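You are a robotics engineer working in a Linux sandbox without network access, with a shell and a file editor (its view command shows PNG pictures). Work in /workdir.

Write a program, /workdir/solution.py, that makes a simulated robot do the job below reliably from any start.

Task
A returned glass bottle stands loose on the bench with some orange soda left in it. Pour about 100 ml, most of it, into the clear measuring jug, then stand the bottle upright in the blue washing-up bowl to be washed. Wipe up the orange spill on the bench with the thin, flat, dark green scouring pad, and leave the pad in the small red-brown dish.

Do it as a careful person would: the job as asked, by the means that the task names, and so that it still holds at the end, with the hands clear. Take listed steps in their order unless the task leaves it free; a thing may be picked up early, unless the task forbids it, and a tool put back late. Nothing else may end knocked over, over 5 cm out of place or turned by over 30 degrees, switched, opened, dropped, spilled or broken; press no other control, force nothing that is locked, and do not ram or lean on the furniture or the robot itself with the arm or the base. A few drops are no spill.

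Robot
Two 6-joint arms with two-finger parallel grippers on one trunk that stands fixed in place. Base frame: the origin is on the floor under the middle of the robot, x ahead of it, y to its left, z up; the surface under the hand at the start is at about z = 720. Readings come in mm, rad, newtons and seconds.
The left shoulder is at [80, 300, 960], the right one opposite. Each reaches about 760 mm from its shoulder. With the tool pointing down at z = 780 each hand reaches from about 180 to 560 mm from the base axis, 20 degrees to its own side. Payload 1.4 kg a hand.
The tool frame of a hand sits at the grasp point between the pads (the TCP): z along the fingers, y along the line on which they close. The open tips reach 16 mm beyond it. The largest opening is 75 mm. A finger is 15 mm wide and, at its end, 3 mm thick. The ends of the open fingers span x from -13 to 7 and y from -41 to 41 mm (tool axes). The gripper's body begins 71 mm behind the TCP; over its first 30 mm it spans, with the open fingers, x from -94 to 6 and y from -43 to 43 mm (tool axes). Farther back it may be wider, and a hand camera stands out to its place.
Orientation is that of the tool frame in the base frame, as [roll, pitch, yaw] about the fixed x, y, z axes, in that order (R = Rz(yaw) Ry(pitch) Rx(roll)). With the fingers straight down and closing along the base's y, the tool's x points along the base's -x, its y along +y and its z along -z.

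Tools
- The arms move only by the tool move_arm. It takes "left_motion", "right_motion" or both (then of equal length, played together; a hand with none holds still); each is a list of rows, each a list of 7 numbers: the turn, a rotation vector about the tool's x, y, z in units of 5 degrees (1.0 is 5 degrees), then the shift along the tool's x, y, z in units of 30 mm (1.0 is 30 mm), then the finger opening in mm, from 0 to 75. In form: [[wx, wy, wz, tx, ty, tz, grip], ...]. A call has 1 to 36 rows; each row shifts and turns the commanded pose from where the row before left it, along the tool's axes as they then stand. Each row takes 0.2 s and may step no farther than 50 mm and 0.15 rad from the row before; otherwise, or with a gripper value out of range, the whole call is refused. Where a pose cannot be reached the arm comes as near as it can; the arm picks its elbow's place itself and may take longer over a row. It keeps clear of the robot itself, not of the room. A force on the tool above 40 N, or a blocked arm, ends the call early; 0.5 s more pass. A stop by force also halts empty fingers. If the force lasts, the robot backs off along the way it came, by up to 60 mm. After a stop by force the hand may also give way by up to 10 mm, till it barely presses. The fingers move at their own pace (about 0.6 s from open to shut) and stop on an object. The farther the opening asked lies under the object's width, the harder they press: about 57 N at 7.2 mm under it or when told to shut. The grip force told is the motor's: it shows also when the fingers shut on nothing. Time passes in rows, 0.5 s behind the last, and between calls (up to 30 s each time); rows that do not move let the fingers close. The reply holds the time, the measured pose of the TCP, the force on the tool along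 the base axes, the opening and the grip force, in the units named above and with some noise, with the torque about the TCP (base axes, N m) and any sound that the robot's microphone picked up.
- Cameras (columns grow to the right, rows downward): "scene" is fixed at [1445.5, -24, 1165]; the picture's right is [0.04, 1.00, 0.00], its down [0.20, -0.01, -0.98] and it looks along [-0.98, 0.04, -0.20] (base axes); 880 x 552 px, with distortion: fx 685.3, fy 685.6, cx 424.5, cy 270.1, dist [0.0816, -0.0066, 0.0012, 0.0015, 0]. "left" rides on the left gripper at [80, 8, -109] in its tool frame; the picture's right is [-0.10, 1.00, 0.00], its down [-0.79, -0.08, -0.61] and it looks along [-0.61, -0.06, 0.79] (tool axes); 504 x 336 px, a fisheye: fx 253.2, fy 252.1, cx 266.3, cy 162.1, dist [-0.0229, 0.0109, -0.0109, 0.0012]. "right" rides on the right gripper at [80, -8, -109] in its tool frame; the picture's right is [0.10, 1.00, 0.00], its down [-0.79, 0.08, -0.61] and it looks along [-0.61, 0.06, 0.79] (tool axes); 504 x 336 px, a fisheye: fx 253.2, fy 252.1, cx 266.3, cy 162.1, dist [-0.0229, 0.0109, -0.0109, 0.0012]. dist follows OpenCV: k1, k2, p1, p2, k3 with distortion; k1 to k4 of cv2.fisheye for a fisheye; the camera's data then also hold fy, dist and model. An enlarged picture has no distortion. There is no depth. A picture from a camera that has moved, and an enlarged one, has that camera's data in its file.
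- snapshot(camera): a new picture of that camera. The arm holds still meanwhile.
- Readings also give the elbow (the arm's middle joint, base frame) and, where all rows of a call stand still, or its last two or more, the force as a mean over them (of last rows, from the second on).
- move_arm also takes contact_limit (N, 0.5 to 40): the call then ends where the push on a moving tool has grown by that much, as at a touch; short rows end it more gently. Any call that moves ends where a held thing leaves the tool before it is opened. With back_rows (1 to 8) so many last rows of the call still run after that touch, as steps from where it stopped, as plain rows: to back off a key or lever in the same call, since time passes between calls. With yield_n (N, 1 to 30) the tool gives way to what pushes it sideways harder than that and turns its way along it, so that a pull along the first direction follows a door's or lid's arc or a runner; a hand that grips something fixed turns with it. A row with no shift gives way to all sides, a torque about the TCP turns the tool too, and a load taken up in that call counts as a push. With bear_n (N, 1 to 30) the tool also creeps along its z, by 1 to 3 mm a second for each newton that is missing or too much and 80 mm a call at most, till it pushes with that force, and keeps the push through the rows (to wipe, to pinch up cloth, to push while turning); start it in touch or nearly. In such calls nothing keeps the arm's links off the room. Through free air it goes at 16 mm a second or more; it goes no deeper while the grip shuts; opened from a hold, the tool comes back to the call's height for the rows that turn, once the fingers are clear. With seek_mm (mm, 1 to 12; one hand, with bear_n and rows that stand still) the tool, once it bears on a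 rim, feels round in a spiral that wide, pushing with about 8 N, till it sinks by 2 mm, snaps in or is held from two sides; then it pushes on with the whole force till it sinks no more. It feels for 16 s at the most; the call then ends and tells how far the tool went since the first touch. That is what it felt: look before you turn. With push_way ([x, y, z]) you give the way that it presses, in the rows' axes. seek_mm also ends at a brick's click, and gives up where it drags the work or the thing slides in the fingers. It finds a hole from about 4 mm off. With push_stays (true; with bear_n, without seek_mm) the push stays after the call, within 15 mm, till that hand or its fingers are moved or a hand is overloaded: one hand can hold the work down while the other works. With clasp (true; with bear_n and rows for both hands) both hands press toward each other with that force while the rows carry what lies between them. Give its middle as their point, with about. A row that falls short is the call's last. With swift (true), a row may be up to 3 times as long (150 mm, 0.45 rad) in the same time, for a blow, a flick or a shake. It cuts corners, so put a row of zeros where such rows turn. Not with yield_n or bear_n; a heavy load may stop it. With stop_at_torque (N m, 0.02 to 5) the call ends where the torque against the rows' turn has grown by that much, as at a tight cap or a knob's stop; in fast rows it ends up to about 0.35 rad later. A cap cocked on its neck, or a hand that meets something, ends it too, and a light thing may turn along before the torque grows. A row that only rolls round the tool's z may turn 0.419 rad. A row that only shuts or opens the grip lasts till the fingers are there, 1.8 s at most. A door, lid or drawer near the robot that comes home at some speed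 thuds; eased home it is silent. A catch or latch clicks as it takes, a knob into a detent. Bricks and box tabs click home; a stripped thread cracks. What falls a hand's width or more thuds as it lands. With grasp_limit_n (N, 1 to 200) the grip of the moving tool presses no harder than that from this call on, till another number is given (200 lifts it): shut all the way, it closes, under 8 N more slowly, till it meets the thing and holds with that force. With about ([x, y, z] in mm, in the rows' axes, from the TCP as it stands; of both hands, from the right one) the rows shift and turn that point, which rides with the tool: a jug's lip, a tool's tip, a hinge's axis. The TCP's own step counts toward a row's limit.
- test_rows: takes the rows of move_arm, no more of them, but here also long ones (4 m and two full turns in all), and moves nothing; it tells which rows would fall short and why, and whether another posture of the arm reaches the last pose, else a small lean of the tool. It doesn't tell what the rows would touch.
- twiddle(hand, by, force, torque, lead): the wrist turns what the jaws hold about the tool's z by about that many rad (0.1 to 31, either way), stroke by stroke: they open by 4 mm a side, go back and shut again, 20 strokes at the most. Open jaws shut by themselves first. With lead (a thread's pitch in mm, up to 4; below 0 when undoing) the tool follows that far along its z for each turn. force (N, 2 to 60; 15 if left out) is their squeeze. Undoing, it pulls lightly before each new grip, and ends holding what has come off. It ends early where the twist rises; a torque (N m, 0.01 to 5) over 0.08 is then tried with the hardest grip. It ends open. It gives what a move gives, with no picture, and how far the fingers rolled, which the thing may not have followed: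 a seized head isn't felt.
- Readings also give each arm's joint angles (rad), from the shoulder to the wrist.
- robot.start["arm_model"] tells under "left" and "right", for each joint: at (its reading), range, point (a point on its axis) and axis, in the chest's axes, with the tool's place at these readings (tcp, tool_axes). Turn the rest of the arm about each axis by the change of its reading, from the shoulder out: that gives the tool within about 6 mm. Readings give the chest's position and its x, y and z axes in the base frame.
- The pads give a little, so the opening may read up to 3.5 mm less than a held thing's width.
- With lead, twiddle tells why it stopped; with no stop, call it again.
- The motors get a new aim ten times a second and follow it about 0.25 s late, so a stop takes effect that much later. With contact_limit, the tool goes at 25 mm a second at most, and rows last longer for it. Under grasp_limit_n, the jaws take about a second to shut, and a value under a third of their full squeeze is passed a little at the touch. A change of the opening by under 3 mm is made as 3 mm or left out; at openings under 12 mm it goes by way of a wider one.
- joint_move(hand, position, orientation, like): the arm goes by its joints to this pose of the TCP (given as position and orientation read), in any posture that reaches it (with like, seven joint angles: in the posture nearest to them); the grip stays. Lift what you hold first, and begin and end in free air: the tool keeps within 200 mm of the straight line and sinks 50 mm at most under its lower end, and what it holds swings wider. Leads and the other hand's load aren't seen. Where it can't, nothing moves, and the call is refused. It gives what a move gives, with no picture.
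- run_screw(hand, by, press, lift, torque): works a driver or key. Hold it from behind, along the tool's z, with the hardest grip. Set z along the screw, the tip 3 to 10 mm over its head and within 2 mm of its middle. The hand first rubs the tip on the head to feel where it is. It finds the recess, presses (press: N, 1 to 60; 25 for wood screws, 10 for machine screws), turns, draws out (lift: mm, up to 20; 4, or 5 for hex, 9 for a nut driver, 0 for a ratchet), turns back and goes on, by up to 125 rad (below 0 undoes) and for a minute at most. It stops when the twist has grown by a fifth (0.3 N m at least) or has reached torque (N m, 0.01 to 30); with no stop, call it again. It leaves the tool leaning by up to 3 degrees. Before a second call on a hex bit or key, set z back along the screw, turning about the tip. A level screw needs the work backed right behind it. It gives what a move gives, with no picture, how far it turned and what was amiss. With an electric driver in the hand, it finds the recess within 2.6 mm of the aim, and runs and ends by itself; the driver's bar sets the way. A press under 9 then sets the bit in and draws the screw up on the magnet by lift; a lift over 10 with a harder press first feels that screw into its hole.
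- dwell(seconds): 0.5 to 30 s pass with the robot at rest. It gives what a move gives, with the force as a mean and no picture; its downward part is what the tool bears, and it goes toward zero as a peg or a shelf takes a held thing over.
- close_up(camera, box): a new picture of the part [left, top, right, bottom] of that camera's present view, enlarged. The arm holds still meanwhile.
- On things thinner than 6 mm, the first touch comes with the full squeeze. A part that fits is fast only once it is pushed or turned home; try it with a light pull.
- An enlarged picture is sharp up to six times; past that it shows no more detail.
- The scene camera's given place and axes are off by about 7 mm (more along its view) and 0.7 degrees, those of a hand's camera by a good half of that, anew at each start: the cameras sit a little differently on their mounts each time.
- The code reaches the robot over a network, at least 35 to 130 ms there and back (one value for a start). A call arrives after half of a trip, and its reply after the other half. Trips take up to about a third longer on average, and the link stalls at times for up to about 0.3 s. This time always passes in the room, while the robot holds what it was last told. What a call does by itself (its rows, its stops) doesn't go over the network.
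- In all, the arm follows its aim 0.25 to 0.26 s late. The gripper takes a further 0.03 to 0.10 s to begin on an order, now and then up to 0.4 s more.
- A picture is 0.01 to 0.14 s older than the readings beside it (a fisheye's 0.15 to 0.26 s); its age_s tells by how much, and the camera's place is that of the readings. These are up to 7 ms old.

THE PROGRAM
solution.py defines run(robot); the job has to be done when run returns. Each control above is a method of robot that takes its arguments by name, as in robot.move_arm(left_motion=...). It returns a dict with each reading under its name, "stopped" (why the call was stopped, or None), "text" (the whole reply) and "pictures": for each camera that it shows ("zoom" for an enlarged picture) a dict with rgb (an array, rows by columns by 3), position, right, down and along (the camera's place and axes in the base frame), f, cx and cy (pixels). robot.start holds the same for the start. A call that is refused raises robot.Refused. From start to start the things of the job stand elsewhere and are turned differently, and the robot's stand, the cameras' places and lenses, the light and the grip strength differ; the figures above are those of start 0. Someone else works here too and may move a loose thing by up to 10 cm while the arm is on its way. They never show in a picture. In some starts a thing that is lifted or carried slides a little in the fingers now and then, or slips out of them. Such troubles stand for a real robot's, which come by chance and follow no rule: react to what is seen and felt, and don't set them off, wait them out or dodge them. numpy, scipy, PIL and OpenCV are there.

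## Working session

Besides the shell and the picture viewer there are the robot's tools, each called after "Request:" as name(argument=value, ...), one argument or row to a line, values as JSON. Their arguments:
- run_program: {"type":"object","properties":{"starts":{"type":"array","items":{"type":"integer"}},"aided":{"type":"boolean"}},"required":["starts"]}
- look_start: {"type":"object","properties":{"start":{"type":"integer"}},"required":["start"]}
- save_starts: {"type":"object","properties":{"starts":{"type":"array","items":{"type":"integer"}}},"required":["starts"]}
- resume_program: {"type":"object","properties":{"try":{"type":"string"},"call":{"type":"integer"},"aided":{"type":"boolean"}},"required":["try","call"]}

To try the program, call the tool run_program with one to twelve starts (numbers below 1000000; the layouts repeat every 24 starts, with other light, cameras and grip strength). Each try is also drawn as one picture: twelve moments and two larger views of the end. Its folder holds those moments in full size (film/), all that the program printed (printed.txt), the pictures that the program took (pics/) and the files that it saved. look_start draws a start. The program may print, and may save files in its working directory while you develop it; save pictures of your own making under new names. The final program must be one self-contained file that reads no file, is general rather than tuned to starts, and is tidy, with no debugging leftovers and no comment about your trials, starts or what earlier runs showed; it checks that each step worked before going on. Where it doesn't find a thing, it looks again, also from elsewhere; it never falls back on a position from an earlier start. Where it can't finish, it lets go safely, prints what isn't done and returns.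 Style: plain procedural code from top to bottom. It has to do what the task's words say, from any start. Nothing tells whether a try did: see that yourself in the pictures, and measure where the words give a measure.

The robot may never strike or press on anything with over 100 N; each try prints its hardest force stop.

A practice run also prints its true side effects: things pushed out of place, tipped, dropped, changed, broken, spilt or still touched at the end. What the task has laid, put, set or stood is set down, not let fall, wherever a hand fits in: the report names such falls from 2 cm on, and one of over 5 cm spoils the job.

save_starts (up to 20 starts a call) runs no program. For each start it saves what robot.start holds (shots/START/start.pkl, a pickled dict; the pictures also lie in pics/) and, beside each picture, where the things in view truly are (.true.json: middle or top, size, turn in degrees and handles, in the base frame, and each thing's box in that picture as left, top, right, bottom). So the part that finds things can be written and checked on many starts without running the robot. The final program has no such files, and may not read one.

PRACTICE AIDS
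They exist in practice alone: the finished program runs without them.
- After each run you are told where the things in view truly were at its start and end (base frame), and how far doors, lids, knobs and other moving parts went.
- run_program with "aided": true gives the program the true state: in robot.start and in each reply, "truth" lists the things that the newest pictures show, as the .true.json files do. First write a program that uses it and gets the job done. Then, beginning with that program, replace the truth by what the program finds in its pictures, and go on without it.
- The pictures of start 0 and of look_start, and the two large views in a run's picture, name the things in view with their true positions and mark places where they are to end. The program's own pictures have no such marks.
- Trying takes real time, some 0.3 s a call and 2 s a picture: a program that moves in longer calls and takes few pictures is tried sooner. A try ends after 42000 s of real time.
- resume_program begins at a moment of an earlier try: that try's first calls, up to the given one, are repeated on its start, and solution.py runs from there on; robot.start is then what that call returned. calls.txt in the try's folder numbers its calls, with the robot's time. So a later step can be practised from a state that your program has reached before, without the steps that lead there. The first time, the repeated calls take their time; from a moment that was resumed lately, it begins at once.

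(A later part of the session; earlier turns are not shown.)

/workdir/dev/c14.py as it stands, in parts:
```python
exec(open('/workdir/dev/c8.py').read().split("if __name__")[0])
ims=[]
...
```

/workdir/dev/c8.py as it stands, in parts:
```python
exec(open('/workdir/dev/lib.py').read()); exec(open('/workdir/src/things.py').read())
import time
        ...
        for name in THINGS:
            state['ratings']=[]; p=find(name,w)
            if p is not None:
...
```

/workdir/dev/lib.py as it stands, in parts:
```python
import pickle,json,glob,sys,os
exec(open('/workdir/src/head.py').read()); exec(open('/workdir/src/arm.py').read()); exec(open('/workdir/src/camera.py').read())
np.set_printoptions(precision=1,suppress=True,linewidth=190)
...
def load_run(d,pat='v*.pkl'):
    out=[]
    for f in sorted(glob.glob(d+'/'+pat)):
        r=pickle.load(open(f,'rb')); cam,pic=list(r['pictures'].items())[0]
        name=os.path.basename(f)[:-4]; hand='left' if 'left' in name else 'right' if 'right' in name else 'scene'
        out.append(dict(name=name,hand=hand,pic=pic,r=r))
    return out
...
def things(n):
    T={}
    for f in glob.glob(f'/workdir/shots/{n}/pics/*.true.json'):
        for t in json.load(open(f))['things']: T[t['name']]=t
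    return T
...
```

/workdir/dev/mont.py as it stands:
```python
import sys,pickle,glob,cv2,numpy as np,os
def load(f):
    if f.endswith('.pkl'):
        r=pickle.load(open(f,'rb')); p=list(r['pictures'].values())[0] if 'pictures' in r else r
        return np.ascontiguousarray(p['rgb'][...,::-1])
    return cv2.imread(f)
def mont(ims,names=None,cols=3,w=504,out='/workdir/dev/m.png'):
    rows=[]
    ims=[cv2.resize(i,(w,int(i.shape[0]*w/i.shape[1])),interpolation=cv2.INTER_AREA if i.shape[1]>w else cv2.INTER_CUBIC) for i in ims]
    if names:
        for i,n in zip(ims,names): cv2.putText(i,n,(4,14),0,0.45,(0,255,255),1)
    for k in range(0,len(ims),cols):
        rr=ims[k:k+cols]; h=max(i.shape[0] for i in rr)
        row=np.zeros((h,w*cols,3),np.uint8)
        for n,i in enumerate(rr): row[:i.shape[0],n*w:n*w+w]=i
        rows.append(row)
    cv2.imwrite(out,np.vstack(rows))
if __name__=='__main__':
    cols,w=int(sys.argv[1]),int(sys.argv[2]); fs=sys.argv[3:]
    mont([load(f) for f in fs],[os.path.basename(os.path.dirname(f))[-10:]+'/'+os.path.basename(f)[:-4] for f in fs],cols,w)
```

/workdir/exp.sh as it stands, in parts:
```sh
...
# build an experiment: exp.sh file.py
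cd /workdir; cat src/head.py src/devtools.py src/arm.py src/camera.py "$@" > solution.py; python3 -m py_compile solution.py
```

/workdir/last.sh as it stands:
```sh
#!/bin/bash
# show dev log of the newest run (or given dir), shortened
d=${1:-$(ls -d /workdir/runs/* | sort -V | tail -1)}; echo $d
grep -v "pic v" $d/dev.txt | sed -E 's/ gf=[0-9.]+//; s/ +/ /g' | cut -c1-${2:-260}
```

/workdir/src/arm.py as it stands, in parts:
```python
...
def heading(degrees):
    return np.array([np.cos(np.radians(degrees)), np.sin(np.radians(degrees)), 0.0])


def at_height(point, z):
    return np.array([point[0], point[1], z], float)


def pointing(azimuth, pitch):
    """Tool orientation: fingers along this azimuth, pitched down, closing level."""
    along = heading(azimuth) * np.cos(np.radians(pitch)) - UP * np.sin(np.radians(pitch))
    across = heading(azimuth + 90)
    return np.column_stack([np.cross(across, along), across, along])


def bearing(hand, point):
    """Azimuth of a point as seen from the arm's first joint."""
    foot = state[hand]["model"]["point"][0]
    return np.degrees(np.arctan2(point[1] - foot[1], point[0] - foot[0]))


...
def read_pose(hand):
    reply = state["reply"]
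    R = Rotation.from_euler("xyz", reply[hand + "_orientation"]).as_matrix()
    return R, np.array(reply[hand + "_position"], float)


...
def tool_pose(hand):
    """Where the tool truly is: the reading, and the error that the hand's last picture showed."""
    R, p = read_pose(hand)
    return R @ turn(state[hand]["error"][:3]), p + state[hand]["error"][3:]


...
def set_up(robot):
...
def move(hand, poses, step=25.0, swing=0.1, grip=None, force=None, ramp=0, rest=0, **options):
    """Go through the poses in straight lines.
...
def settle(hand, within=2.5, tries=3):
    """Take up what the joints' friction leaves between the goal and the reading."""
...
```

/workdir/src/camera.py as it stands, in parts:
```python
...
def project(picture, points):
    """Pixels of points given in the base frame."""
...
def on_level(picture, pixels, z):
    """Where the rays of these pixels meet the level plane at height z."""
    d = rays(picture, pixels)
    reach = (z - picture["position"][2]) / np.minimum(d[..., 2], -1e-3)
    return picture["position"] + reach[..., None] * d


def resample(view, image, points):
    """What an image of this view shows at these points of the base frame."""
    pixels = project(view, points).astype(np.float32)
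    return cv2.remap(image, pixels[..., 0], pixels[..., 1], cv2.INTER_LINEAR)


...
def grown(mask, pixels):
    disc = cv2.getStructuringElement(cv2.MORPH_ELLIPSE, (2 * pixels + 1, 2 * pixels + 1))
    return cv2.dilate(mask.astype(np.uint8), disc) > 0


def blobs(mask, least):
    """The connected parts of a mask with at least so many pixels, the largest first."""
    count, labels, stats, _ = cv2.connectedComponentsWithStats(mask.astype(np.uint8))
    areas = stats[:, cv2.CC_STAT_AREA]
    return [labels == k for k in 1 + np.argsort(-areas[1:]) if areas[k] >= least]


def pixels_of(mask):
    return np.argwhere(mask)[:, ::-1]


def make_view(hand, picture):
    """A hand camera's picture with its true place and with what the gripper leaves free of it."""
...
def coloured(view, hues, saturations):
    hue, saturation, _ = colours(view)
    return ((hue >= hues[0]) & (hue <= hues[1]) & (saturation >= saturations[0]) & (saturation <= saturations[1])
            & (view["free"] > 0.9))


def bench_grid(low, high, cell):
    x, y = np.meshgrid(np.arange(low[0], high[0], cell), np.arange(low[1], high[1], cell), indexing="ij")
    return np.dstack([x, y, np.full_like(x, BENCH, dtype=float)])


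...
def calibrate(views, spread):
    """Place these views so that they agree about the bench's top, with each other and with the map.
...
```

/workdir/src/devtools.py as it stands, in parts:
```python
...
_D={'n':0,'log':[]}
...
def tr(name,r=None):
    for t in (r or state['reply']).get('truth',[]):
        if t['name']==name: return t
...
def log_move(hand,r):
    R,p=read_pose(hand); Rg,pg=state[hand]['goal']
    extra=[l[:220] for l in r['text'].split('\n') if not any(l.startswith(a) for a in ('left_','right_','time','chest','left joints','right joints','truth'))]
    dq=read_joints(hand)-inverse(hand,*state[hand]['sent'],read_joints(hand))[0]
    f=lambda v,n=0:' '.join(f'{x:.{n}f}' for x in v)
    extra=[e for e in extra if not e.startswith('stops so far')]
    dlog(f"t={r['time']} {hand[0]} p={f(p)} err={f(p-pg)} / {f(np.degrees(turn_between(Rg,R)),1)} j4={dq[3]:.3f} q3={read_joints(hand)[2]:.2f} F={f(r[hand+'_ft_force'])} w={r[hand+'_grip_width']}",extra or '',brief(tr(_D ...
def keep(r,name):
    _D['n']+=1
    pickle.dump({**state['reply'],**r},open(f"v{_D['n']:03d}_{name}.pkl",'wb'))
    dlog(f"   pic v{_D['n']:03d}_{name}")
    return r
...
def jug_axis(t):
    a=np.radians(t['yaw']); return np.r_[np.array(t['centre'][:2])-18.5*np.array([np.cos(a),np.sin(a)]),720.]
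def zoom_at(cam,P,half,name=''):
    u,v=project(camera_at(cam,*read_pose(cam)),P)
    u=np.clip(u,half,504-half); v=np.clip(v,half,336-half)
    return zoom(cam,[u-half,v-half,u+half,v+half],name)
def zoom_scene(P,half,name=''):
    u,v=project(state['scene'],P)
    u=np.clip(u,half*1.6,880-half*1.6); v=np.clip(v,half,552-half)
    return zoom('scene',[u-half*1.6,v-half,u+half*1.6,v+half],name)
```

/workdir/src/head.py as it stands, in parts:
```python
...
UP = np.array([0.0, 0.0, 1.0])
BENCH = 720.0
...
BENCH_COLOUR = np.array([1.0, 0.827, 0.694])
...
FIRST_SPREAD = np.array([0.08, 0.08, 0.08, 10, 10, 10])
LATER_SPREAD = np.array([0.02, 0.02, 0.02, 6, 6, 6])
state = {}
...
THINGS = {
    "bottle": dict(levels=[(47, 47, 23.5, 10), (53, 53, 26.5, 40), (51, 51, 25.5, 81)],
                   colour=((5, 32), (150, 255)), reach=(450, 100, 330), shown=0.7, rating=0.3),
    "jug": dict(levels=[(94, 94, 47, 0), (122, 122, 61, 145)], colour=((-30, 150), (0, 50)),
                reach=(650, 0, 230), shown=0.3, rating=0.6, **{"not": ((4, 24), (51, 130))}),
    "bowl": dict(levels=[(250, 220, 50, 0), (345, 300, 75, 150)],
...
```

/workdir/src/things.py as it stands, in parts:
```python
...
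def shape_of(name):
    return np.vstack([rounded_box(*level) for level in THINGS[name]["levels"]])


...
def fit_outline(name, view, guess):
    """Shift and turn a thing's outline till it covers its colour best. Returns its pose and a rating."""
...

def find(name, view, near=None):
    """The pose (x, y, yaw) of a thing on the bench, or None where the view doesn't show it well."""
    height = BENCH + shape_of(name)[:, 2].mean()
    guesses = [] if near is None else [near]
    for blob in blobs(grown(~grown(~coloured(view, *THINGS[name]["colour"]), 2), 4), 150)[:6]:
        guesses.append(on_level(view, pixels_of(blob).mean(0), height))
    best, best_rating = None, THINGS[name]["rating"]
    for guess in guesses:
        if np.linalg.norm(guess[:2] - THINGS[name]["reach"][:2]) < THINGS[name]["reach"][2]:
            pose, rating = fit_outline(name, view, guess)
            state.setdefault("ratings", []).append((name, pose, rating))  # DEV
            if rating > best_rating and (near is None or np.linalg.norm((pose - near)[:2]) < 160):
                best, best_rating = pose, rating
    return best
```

View /workdir/dev/m.png

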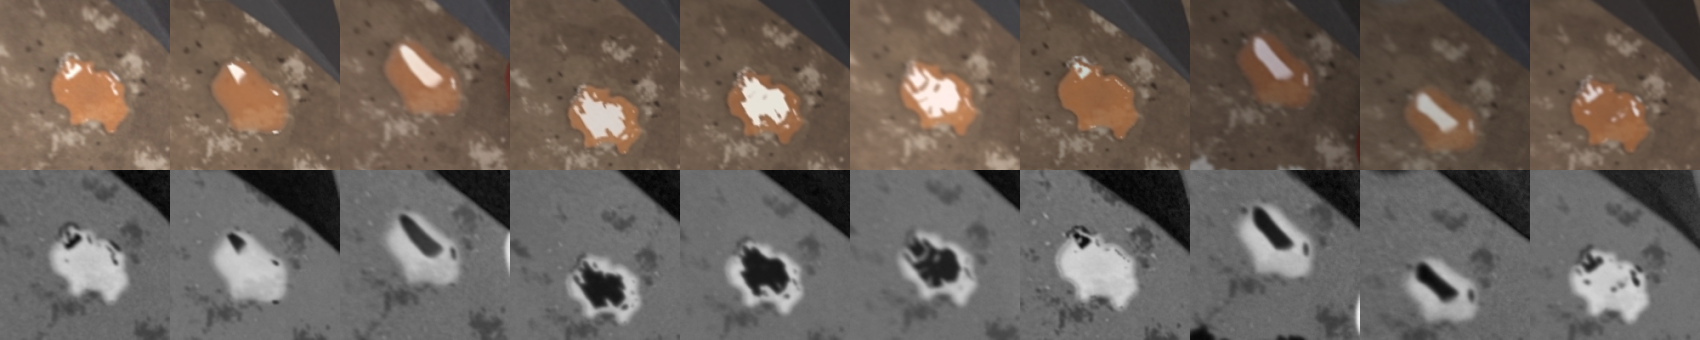

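```bash
cd /workdir
python3 - <<'E'
s=open('src/things.py').read()
a=s.index('def find(')
s=s[:a]+'''def find(name, views, near=None):
    """The pose (x, y, yaw) of a thing on the bench, or None where no view shows it well."""
    height = BENCH + shape_of(name)[:, 2].mean()
    best, best_rating = None, THINGS[name]["rating"]
    for view in views:
        patches = blobs(grown(~grown(~coloured(view, *THINGS[name]["colour"]), 2), 4), 150)[:6]
        guesses = [on_level(view, pixels_of(patch).mean(0), height) for patch in patches]
        for guess in guesses + ([] if near is None else [near]):
            if np.linalg.norm(guess[:2] - THINGS[name]["reach"][:2]) > THINGS[name]["reach"][2]:
                continue
            pose, rating = fit_outline(name, view, guess)
            state.setdefault("ratings", []).append((name, pose, rating))  # DEV
            if rating > best_rating and (near is None or np.linalg.norm((pose - near)[:2]) < 160):
                best, best_rating = pose, rating
    log_find(name, best, best_rating)  # DEV
    return best


def wet_places(view, centre, radius):
    """Points, one to 4 square mm, where the view shows soda on the bench round this centre."""
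    grid = bench_grid(centre[:2] - radius, centre[:2] + radius, 2.0)
    top = dict(rgb=resample(view, view["rgb"], grid), free=resample(view, view["free"], grid))
    wet = coloured(top, (9, 19), (105, 185))
    return grid[wet]


# ------------------------------------------------------------------ looking

def snapshot(hand):
    reply = state["robot"].snapshot(camera=hand)
    keep(reply, hand)  # DEV
    return make_view(hand, reply["pictures"][hand])


def look(hand):
    """A new view, placed by the bench's marks; this also tells the hand where it truly is."""
    view = snapshot(hand)
    pairs = calibrate([view], LATER_SPREAD)
    dlog("   look", hand, pairs, np.degrees(view["error"][:3]), view["error"][3:])  # DEV
    return view


def survey():
    """Look over the bench with both hands and make the map that later views are placed by."""
    views = {hand: [make_view(hand, state["robot"].start["pictures"][hand])] for hand in SURVEY}
    for hand, stations in SURVEY.items():
        R, p = state[hand]["goal"]
        if hand == "left":
            move(hand, [(R, at_height(p, 985))])
        for azimuth, pitch, place in stations:
            move(hand, [(pointing(azimuth, pitch), np.array(place, float))], rest=2)
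            views[hand].append(snapshot(hand))
        bench = np.vstack([view["rgb"][coloured(view, (4, 24), (40, 140))] for view in views[hand]])
        gains = BENCH_COLOUR / np.median(bench, axis=0)
        state[hand]["balance"] = gains / gains.max()
        for view in views[hand]:
            view["rgb"] = (view["rgb"] * state[hand]["balance"]).astype(np.uint8)
    pairs = calibrate(views["left"] + views["right"], FIRST_SPREAD)
    dlog("survey", pairs, *[np.r_[np.degrees(state[h]["error"][:3]), state[h]["error"][3:]] for h in views])  # DEV
    state["map"] = views["left"] + views["right"]
'''
open('src/things.py','w').write(s)
open('src/head.py','a').write('''
# Where the hands first look from: (azimuth, pitch, position).
SURVEY = {
    "left": [(-35, 80, (380, 280, 1000)), (-25, 62, (400, 200, 1020)), (-5, 52, (470, 260, 1030))],
    "right": [(-20, 88, (420, -190, 960)), (30, 80, (430, -200, 970)), (30, 63, (490, -200, 950))],
}
''')
s=open('src/devtools.py').read()
s=s.replace("R,p=read_pose(hand); Rg","R,p=tool_pose(hand); Rg")
s=s[:s.index('def zoom_at')]+s[s.index('def zoom_scene'):]
s=s.replace("project(state['scene'],P)","project(state['robot'].start['pictures']['scene'],P)")
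s=s.replace("pickle.dump({**state['reply'],**r},","pickle.dump({**state['reply'],**r,'errors':{h:state[h]['error'] for h in('left','right')},'balance':{h:state[h]['balance'] for h in('left','right')}},")
s+='''TRUE={'bottle':'spare bottle','jug':'measuring jug','bowl':'washing up bowl','pad':'scouring pad','dish':'soap dish'}
def log_find(name,pose,rating):
    t=tr(TRUE[name]); tp=None if t is None else (jug_axis(t)[:2] if name=='jug' else np.array(t['centre'][:2]))
    dlog('   find',name,pose,round(rating,2),'' if tp is None else f"true {tp} {t.get('yaw')}")
'''
open('src/devtools.py','w').write(s)
open('dev/lib.py','a').write('''
def dlog(*a): pass
def log_find(*a): pass
def keep(*a): pass
''')
s=open('dev/c8.py').read().replace("find(name,w)","find(name,[w])"); open('dev/c8.py','w').write(s)
E
sed -i 's|src/camera.py "\$@"|src/camera.py src/things.py "$@"|' exp.sh
cat > dev/e7.py <<'E'
def run(robot):
    set_up(robot); _D['watch']='scouring pad'
    survey()
    pad=find('pad',state['map']); dish=find('dish',state['map'])
    wet=wet_places(state['map'][-1],np.array([490,-60,720.]),130); S=np.median(wet,0); dlog('spill',S,len(wet)*4,wet.min(0),wet.max(0))
    az=bearing('right',pad); R=pointing(az,48); P=at_height(pad,720)
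    move('right',[(pointing(az,56),P+130*UP-70*heading(az))],rest=2); pad=find('pad',[look('right')],pad); P=at_height(pad,720)
    move('right',[(R,P+60*UP-35*heading(az))]); settle('right'); pad=find('pad',[look('right')],pad); P=at_height(pad,720)
    move('right',[(R,P+35*UP-12*heading(az))]); settle('right')
    move('right',[(R,P+20*UP-10*heading(az))],step=6,rest=2)
    move('right',[],force=[0,0,6],ramp=4,rest=2); zoom_scene(P,50,'_press')
    move('right',[],grip=0,rest=3); zoom_scene(P,50,'_shut')
    move('right',[(R,P+80*UP-40*heading(az))],force=[0,0,0],ramp=3,step=10,rest=2); look('right')
    az=bearing('right',S); R=pointing(az,58); f=heading(az); side=heading(az+90)
    watch=(pointing(az,75),S+170*UP-25*f)
    def check(n):
        move('right',[watch],force=[0,0,0],rest=2); v=look('right'); w=wet_places(v,S,120); dlog('wet',n,len(w)*4); zoom_scene(S,50,'_'+n)
    check('before')
    # dab
    move('right',[(R,S+50*UP)]); settle('right')
    move('right',[(R,S+20*UP)],step=6); move('right',[],force=[0,0,4],ramp=3,rest=5); zoom_scene(S,50,'_dab')
    move('right',[(R,S+70*UP)],force=[0,0,0],step=10); check('dab')
    move('right',[(R,S+50*UP+45*f)]); move('right',[(R,S+20*UP+45*f)],step=6); move('right',[],force=[0,0,4],ramp=3)
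    move('right',[(R,S+20*UP-45*f)],step=8); zoom_scene(S,50,'_stroke')
    move('right',[(R,S+70*UP-45*f)],force=[0,0,0],step=10); check('stroke')
    move('right',[(R,S+50*UP+30*f)]); move('right',[(R,S+20*UP+30*f)],step=6); move('right',[],force=[0,0,4],ramp=3)
    move('right',[(R,S+20*UP+35*heading(az+a)) for a in range(0,721,30)],step=10); zoom_scene(S,50,'_circle')
    move('right',[(R,S+70*UP+30*f)],force=[0,0,0],step=10); check('circle')
E
./exp.sh dev/e7.py
```

```text
(no output)
```

Request:
run_program(
  starts=[0],
  aided=true,
)

```text
start 0: the program ran to its end; ended at 84 s after 60 calls; force stops 0; side effects: scouring pad is still touched; picture: runs/016_start0/film.png
truly, at the start (base frame, mm): spare bottle middle [519.0, 163.0, 834.0], turned -36.0 degrees; measuring jug middle [675.0, -39.0, 792.0], turned -45.0 degrees; washing up bowl middle [771.0, 205.0, 795.0], turned -45.0 degrees; scouring pad middle [654.0, -210.0, 723.0], its own corners [[679.0, -134.0, 723.0], [579.0, -209.0, 723.0], [627.0, -283.0, 725.0], [727.0, -208.0, 723.0]], 100% lying open; soap dish middle [460.0, -299.0, 735.0], turned 141.0 degrees; clean bottle middle [353.0, -490.0, 842.0], turned 83.0 degrees; clean bottle middle [290.0, -524.0, 842.0], turned -36.0 degrees; clean bottle middle [385.0, -553.0, 842.0], turned 111.0 degrees; marble opener middle [223.0, -463.0, 729.0], turned -176.0 degrees; clean bottle middle [324.0, -585.0, 842.0], turned -13.0 degrees; clean bottle middle [419.0, -614.0, 842.0], turned 124.0 degrees; clean bottle middle [358.0, -647.0, 842.0], turned -57.0 degrees; clean bottle middle [452.0, -673.0, 842.0], turned 122.0 degrees; clean bottle middle [295.0, -679.0, 842.0], turned -65.0 degrees; clean bottle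 crate middle [343.0, -694.0, 895.0], turned -61.0 degrees; clean bottle middle [390.0, -707.0, 842.0], turned -14.0 degrees
truly, at the end (base frame, mm): spare bottle middle [519.0, 163.0, 834.0], turned -36.0 degrees; measuring jug middle [675.0, -39.0, 792.0], turned -45.0 degrees; washing up bowl middle [771.0, 205.0, 795.0], turned -45.0 degrees; scouring pad middle [427.0, -102.0, 847.0], its own corners [[424.0, -61.0, 822.0], [383.0, -109.0, 831.0], [413.0, -133.0, 831.0], [471.0, -101.0, 812.0]], 44% lying open; soap dish middle [460.0, -299.0, 735.0], turned 141.0 degrees; clean bottle middle [353.0, -490.0, 842.0], turned 83.0 degrees; marble opener middle [223.0, -463.0, 729.0], turned -176.0 degrees; clean bottle middle [290.0, -524.0, 842.0], turned -36.0 degrees
```

```bash
cd /workdir; ./last.sh "" 150; python3 dev/mont.py 5 380 $(ls $(ls -d runs/* | tail -1)/v0*.pkl | tail -n +7)
```

```text
/workdir/runs/016_start0
t=1.4 l p=397 303 980 err=-0 0 -5 / 0.0 0.7 -0.1 j4=-0.007 q3=1.29 F=-2 1 -3 w=74.9 [654.0, -210.0, 723.0] tilt None yaw None [[679.0, -134.0, 723.0],
t=3.8 l p=381 282 998 err=1 2 -2 / 0.3 0.4 0.5 j4=-0.000 q3=1.51 F=3 0 1 w=74.9 [654.0, -210.0, 723.0] tilt None yaw None [[679.0, -134.0, 723.0], [57
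t=5.6 l p=400 200 1018 err=-0 -0 -2 / -0.1 0.5 -0.3 j4=0.004 q3=1.65 F=3 0 1 w=74.9 [654.0, -210.0, 723.0] tilt None yaw None [[679.0, -134.0, 723.0],
t=7.4 l p=466 258 1030 err=-4 -2 -0 / 0.0 0.3 -0.9 j4=0.003 q3=1.62 F=-4 -0 -1 w=74.9 [654.0, -210.0, 723.0] tilt None yaw None [[679.0, -134.0, 723.0
t=9.6 r p=419 -191 962 err=-1 -1 2 / 0.4 -0.4 0.3 j4=-0.006 q3=1.24 F=-6 -2 -1 w=74.9 [654.0, -210.0, 723.0] tilt None yaw None [[679.0, -134.0, 723.0
t=12.5 r p=431 -202 967 err=1 -2 -3 / -0.4 0.4 -0.7 j4=0.001 q3=1.30 F=6 2 2 w=74.9 [654.0, -210.0, 723.0] tilt None yaw None [[679.0, -134.0, 723.0],
t=14.1 r p=490 -199 947 err=-0 1 -3 / -0.5 0.8 -0.2 j4=0.012 q3=1.47 F=4 2 1 w=74.9 [654.0, -210.0, 723.0] tilt None yaw None [[679.0, -134.0, 723.0],
survey 28 [ 1.51 1.69 0.93 -1.2 0.66 -5.59] [-0.7 3.19 -0.56 -3.6 -1.39 -2.68]
 find pad [ 657.59 -212.69 37.79] 0.95 true [ 654. -210.] None
 find dish [ 463.31 -301.68 140.77] 0.95 true [ 460. -299.] 141.0
spill [452. -90. 720.] 4572 [ 414. -136. 720.] [490. -50. 720.]
t=18.7 r p=585 -221 852 err=-4 2 2 / 0.1 0.3 0.7 j4=0.008 q3=1.48 F=-6 0 0 w=74.9 [654.0, -210.0, 723.0] tilt None yaw None [[679.0, -134.0, 723.0], [
 look right 8 [-0.12 3.16 -0.89] [-2.8 3.12 -5.08]
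 find pad [ 657.16 -212.32 37.23] 0.96 true [ 654. -210.] None
t=20.4 r p=624 -215 788 err=2 2 8 / -0.0 -0.5 0.3 j4=0.011 q3=1.53 F=-4 -1 3 w=74.9 [654.0, -210.0, 723.0] tilt None yaw None [[679.0, -134.0, 723.0],
t=21.4 r p=622 -218 779 err=-0 -0 -1 / -0.1 0.2 0.0 j4=0.012 q3=1.53 F=-0 1 1 w=74.9 [654.0, -210.0, 723.0] tilt None yaw None [[679.0, -134.0, 723.0]
 look right 7 [-0.19 3.15 -0.74] [-2.34 3.67 -7.44]
 find pad [ 657.58 -212.08 37.15] 0.95 true [ 654. -210.] None
t=22.6 r p=644 -215 752 err=-2 -1 -3 / 0.1 -0.2 -0.1 j4=-0.009 q3=1.40 F=-7 -0 2 w=74.9 [654.0, -210.0, 723.0] tilt None yaw None [[679.0, -134.0, 723
t=23.6 r p=646 -214 755 err=1 -1 0 / 0.1 -0.2 -0.1 j4=-0.012 q3=1.38 F=-5 -1 2 w=74.9 [654.0, -210.0, 723.0] tilt None yaw None [[679.0, -134.0, 723.0
t=25.1 r p=648 -214 743 err=0 -1 3 / 0.0 0.1 -0.0 j4=0.000 q3=1.36 F=-6 -0 2 w=74.9 [657.0, -210.0, 723.0] tilt None yaw None [[683.0, -134.0, 723.0],
t=26.9 r p=647 -214 739 err=-1 -0 -1 / 0.1 0.5 -0.1 j4=-0.076 q3=1.36 F=-4 -0 7 w=74.9 [658.0, -210.0, 723.0] tilt None yaw None [[683.0, -134.0, 723.
t=32.9 r p=647 -213 738 err=-0 0 -2 / 0.1 0.5 -0.1 j4=-0.078 q3=1.36 F=-2 -1 7 w=6.8 [657.0, -212.0, 725.0] tilt None yaw None [[667.0, -160.0, 723.0]
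t=36.0 r p=618 -218 788 err=0 -0 -12 / -0.2 1.1 0.0 j4=-0.002 q3=1.53 F=4 -0 -3 w=4.3 [625.0, -217.0, 762.0] tilt None yaw None [[645.0, -175.0, 742.0
 look right 7 [-0.03 3.22 -0.71] [-2.73 3.56 -8.32]
t=39.4 r p=430 -105 881 err=-0 -4 -9 / -0.8 1.4 -1.1 j4=-0.000 q3=1.55 F=1 0 -2 w=4.0 [430.0, -118.0, 860.0] tilt None yaw None [[437.0, -81.0, 823.0]
 look right 8 [ 0.68 3. -0.85] [-1.68 -7.59 -0.29]
wet before 1876
t=41.5 r p=455 -92 773 err=3 -2 3 / -0.4 0.2 -1.2 j4=0.018 q3=1.98 F=-1 -2 4 w=4.0 [461.0, -90.0, 743.0] tilt None yaw None [[471.0, -42.0, 723.0], [3
t=42.4 r p=452 -91 768 err=-0 -1 -2 / 0.0 -0.0 -0.4 j4=0.009 q3=2.00 F=-0 -0 2 w=4.0 [458.0, -89.0, 738.0] tilt None yaw None [[470.0, -40.0, 723.0], 
t=43.4 r p=451 -91 767 err=-1 -1 -3 / -0.1 0.2 -0.3 j4=0.003 q3=2.00 F=-2 -1 2 w=4.0 [457.0, -89.0, 738.0] tilt None yaw None [[470.0, -40.0, 723.0], 
t=44.4 r p=450 -91 767 err=-2 -1 -3 / -0.2 0.3 0.2 j4=0.001 q3=2.00 F=-3 -1 0 w=4.0 [456.0, -89.0, 738.0] tilt None yaw None [[470.0, -40.0, 723.0], [
t=45.9 r p=458 -88 748 err=6 2 8 / 0.6 -1.4 0.3 j4=-0.004 q3=2.00 F=-1 0 4 w=4.0 [465.0, -92.0, 727.0] tilt None yaw None [[473.0, -40.0, 723.0], [404
t=48.1 r p=457 -87 746 err=5 3 6 / 0.6 -1.2 0.6 j4=-0.045 q3=2.00 F=-0 -0 7 w=4.0 [465.0, -92.0, 727.0] tilt None yaw None [[473.0, -40.0, 723.0], [40
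t=49.7 r p=447 -92 780 err=-5 -2 -10 / -0.7 1.1 0.6 j4=0.001 q3=1.99 F=-0 -0 -4 w=4.0 [453.0, -92.0, 746.0] tilt None yaw None [[460.0, -46.0, 723.0],
t=51.7 r p=429 -101 884 err=-1 1 -6 / 0.4 0.4 0.8 j4=-0.013 q3=1.56 F=0 0 -1 w=4.0 [430.0, -104.0, 852.0] tilt None yaw None [[442.0, -75.0, 813.0], [
 look right 8 [ 0.73 3.02 -0.82] [-1.25 -8.39 -0.48]
wet dab 0
t=53.9 r p=492 -68 775 err=1 1 5 / 0.2 -0.2 0.9 j4=0.014 q3=1.76 F=-4 -4 2 w=4.0 [499.0, -66.0, 742.0] tilt None yaw None [[505.0, -30.0, 723.0], [446
t=55.5 r p=497 -65 750 err=5 4 10 / 0.7 -1.1 0.9 j4=0.008 q3=1.76 F=-1 -0 3 w=4.0 [502.0, -66.0, 728.0] tilt None yaw None [[505.0, -30.0, 723.0], [44
t=56.6 r p=496 -66 747 err=4 3 7 / 0.6 -1.1 0.8 j4=-0.043 q3=1.76 F=-1 -1 6 w=4.0 [502.0, -66.0, 728.0] tilt None yaw None [[505.0, -30.0, 723.0], [43
t=59.8 r p=425 -103 747 err=13 9 7 / 1.5 -2.6 0.8 j4=-0.074 q3=2.20 F=5 2 2 w=4.0 [433.0, -103.0, 727.0] tilt None yaw None [[455.0, -56.0, 723.0], [3
t=61.4 r p=409 -112 783 err=-4 -0 -7 / -0.5 0.8 0.9 j4=0.000 q3=2.20 F=1 -0 -4 w=4.0 [415.0, -110.0, 749.0] tilt None yaw None [[423.0, -70.0, 725.0],
t=63.3 r p=429 -101 889 err=-1 1 -1 / 0.6 0.1 0.9 j4=-0.005 q3=1.55 F=-4 -3 -2 w=4.0 [429.0, -101.0, 857.0] tilt None yaw None [[435.0, -66.0, 827.0],
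 look right 8 [ 0.82 3.03 -0.81] [-1.52 -7.62 0.03]
wet stroke 0
t=65.5 r p=478 -73 774 err=-0 3 4 / 0.2 -0.1 0.8 j4=0.014 q3=1.84 F=-2 -1 3 w=4.0 [485.0, -71.0, 741.0] tilt None yaw None [[490.0, -27.0, 723.0], [43
t=67.1 r p=484 -70 751 err=6 6 11 / 0.9 -1.5 0.8 j4=0.001 q3=1.84 F=-2 -2 5 w=4.0 [488.0, -70.0, 728.0] tilt None yaw None [[490.0, -22.0, 723.0], [42
t=68.4 r p=484 -71 749 err=5 5 9 / 0.9 -1.4 0.7 j4=-0.047 q3=1.85 F=-6 -1 8 w=4.0 [487.0, -70.0, 728.0] tilt None yaw None [[489.0, -22.0, 723.0], [42
t=76.2 r p=430 -80 749 err=-53 -6 9 / 2.6 -2.6 1.7 j4=-0.077 q3=2.14 F=2 3 4 w=4.0 [434.0, -77.0, 727.0] tilt None yaw None [[451.0, -31.0, 723.0], [3
t=79.3 r p=489 -80 748 err=6 -6 8 / -0.8 -1.2 0.2 j4=-0.028 q3=1.82 F=-3 -5 8 w=4.0 [494.0, -83.0, 728.0] tilt None yaw None [[494.0, -33.0, 727.0], [
t=81.2 r p=478 -75 783 err=-1 0 -7 / -0.4 0.4 0.9 j4=-0.003 q3=1.83 F=4 0 -2 w=4.0 [483.0, -75.0, 748.0] tilt None yaw None [[483.0, -28.0, 731.0], [4
t=83.1 r p=427 -101 881 err=-3 1 -9 / 0.0 1.0 0.8 j4=-0.006 q3=1.56 F=0 -1 -2 w=4.0 [427.0, -102.0, 847.0] tilt None yaw None [[424.0, -61.0, 822.0], 
 look right 8 [ 0.71 3. -0.77] [-1.5 -8.57 -0.66]
wet circle 0
```

View /workdir/dev/m.png

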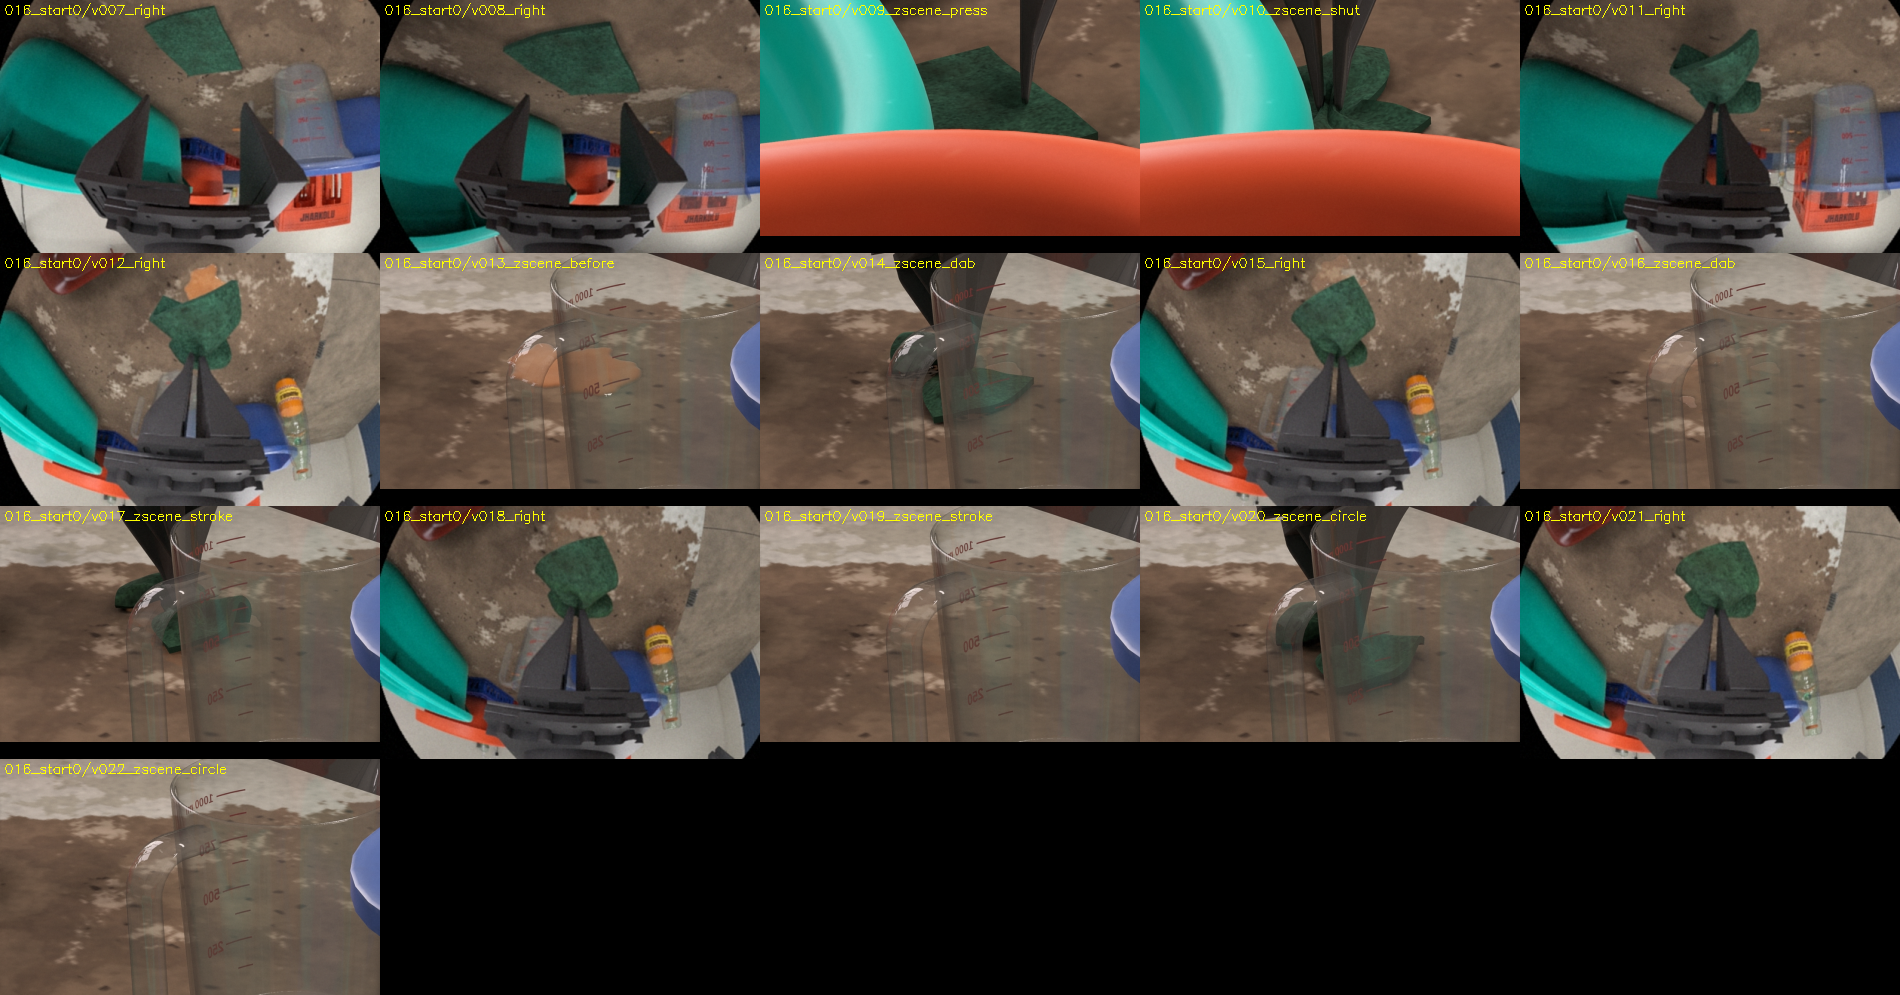

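```bash
cd /workdir; cat > dev/c15.py <<'E'
exec(open('/workdir/dev/lib.py').read())
V={v['name'][:4]:v for v in load_run('runs/016_start0')}
ims=[]
for k in('v012','v015','v018','v021'):
    im=V[k]['pic']['rgb'][0:110,190:355,::-1]; ims.append(cv2.resize(im,None,fx=3,fy=3,interpolation=cv2.INTER_CUBIC))
for k in('v013','v016','v019','v022'):
    im=V[k]['pic']['rgb'][...,::-1]; h,w=im.shape[:2]; ims.append(np.ascontiguousarray(im[int(h*.25):int(h*.8),int(w*.25):int(w*.76)]))
mont([np.clip(i*1.4,0,255).astype(np.uint8) for i in ims],None,4,470)
E
python3 dev/c15.py; grep -v "^t=" runs/016_start0/printed.txt | head; sed -n '25,32p' runs/016_start0/calls.txt | cut -c1-150
```

```text
25 33.0 s close_up
26 36.0 s move_arm
27 36.2 s snapshot
28 39.4 s move_arm
29 39.5 s snapshot
30 39.9 s close_up
31 41.5 s move_arm
32 42.4 s move_arm
```

View /workdir/dev/m.png

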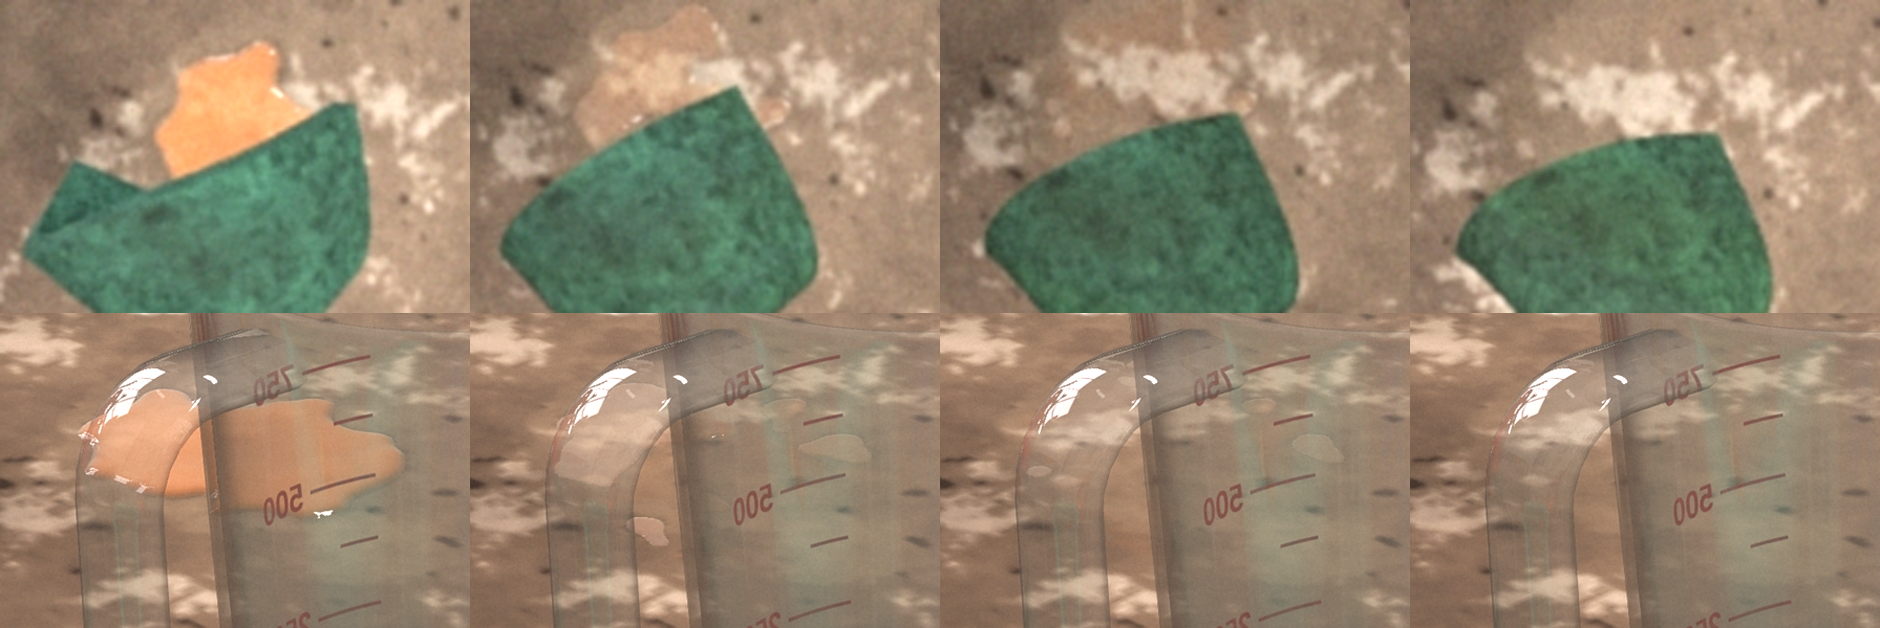

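```bash
cd /workdir
python3 dev/mont.py 4 400 runs/013_start21/v0{05,23,28,32,37,41,45,53}_*.pkl runs/013_start21/v004*.pkl runs/013_start21/v006*.pkl runs/013_start21/v036*.pkl runs/013_start21/v051*.pkl; sed -n '8,22p' runs/013_start21/dev.txt | grep -v pic| cut -c1-170
```

```text
t=12.9 l p=428 118 998 err=4 -1 -4 / -0.2 0.2 -0.3 j4=0.084 q3=2.22 F=0 0 -10 w=57.5  [428.0, 119.0, 1018.0] tilt 9 yaw 90.0  
t=17.0 r p=573 -103 778 err=2 1 8 / -0.2 -0.5 0.0 j4=0.015 q3=1.66 F=-4 -2 3 w=75.1  [428.0, 119.0, 1019.0] tilt 9 yaw 90.0  
t=18.0 r p=572 -105 771 err=0 -0 1 / -0.2 -0.2 -0.0 j4=0.015 q3=1.66 F=0 1 2 w=75.1  [428.0, 119.0, 1019.0] tilt 9 yaw 90.0  
t=24.9 l p=693 149 932 err=2 -1 4 / -0.2 0.5 -0.9 j4=0.103 q3=1.18 F=-10 4 -2 w=57.5  [696.0, 123.0, 928.0] tilt 81 yaw 160.0  
t=25.9 l p=692 150 929 err=1 0 1 / -0.1 -0.2 0.1 j4=0.100 q3=1.17 F=-5 3 -3 w=57.5  [696.0, 125.0, 925.0] tilt 81 yaw 161.0  
t=27.7 l p=692 150 929 err=1 1 0 / -0.0 -0.7 0.3 j4=0.085 q3=1.17 F=-5 3 -3 w=57.5  [696.0, 125.0, 925.0] tilt 82 yaw 163.0  
th 81 5921.512130737305
t=29.5 l p=692 150 930 err=1 1 0 / 0.1 -0.6 0.3 j4=0.083 q3=1.17 F=-8 4 -2 w=57.5  [696.0, 125.0, 925.0] tilt 83 yaw 165.0  
```

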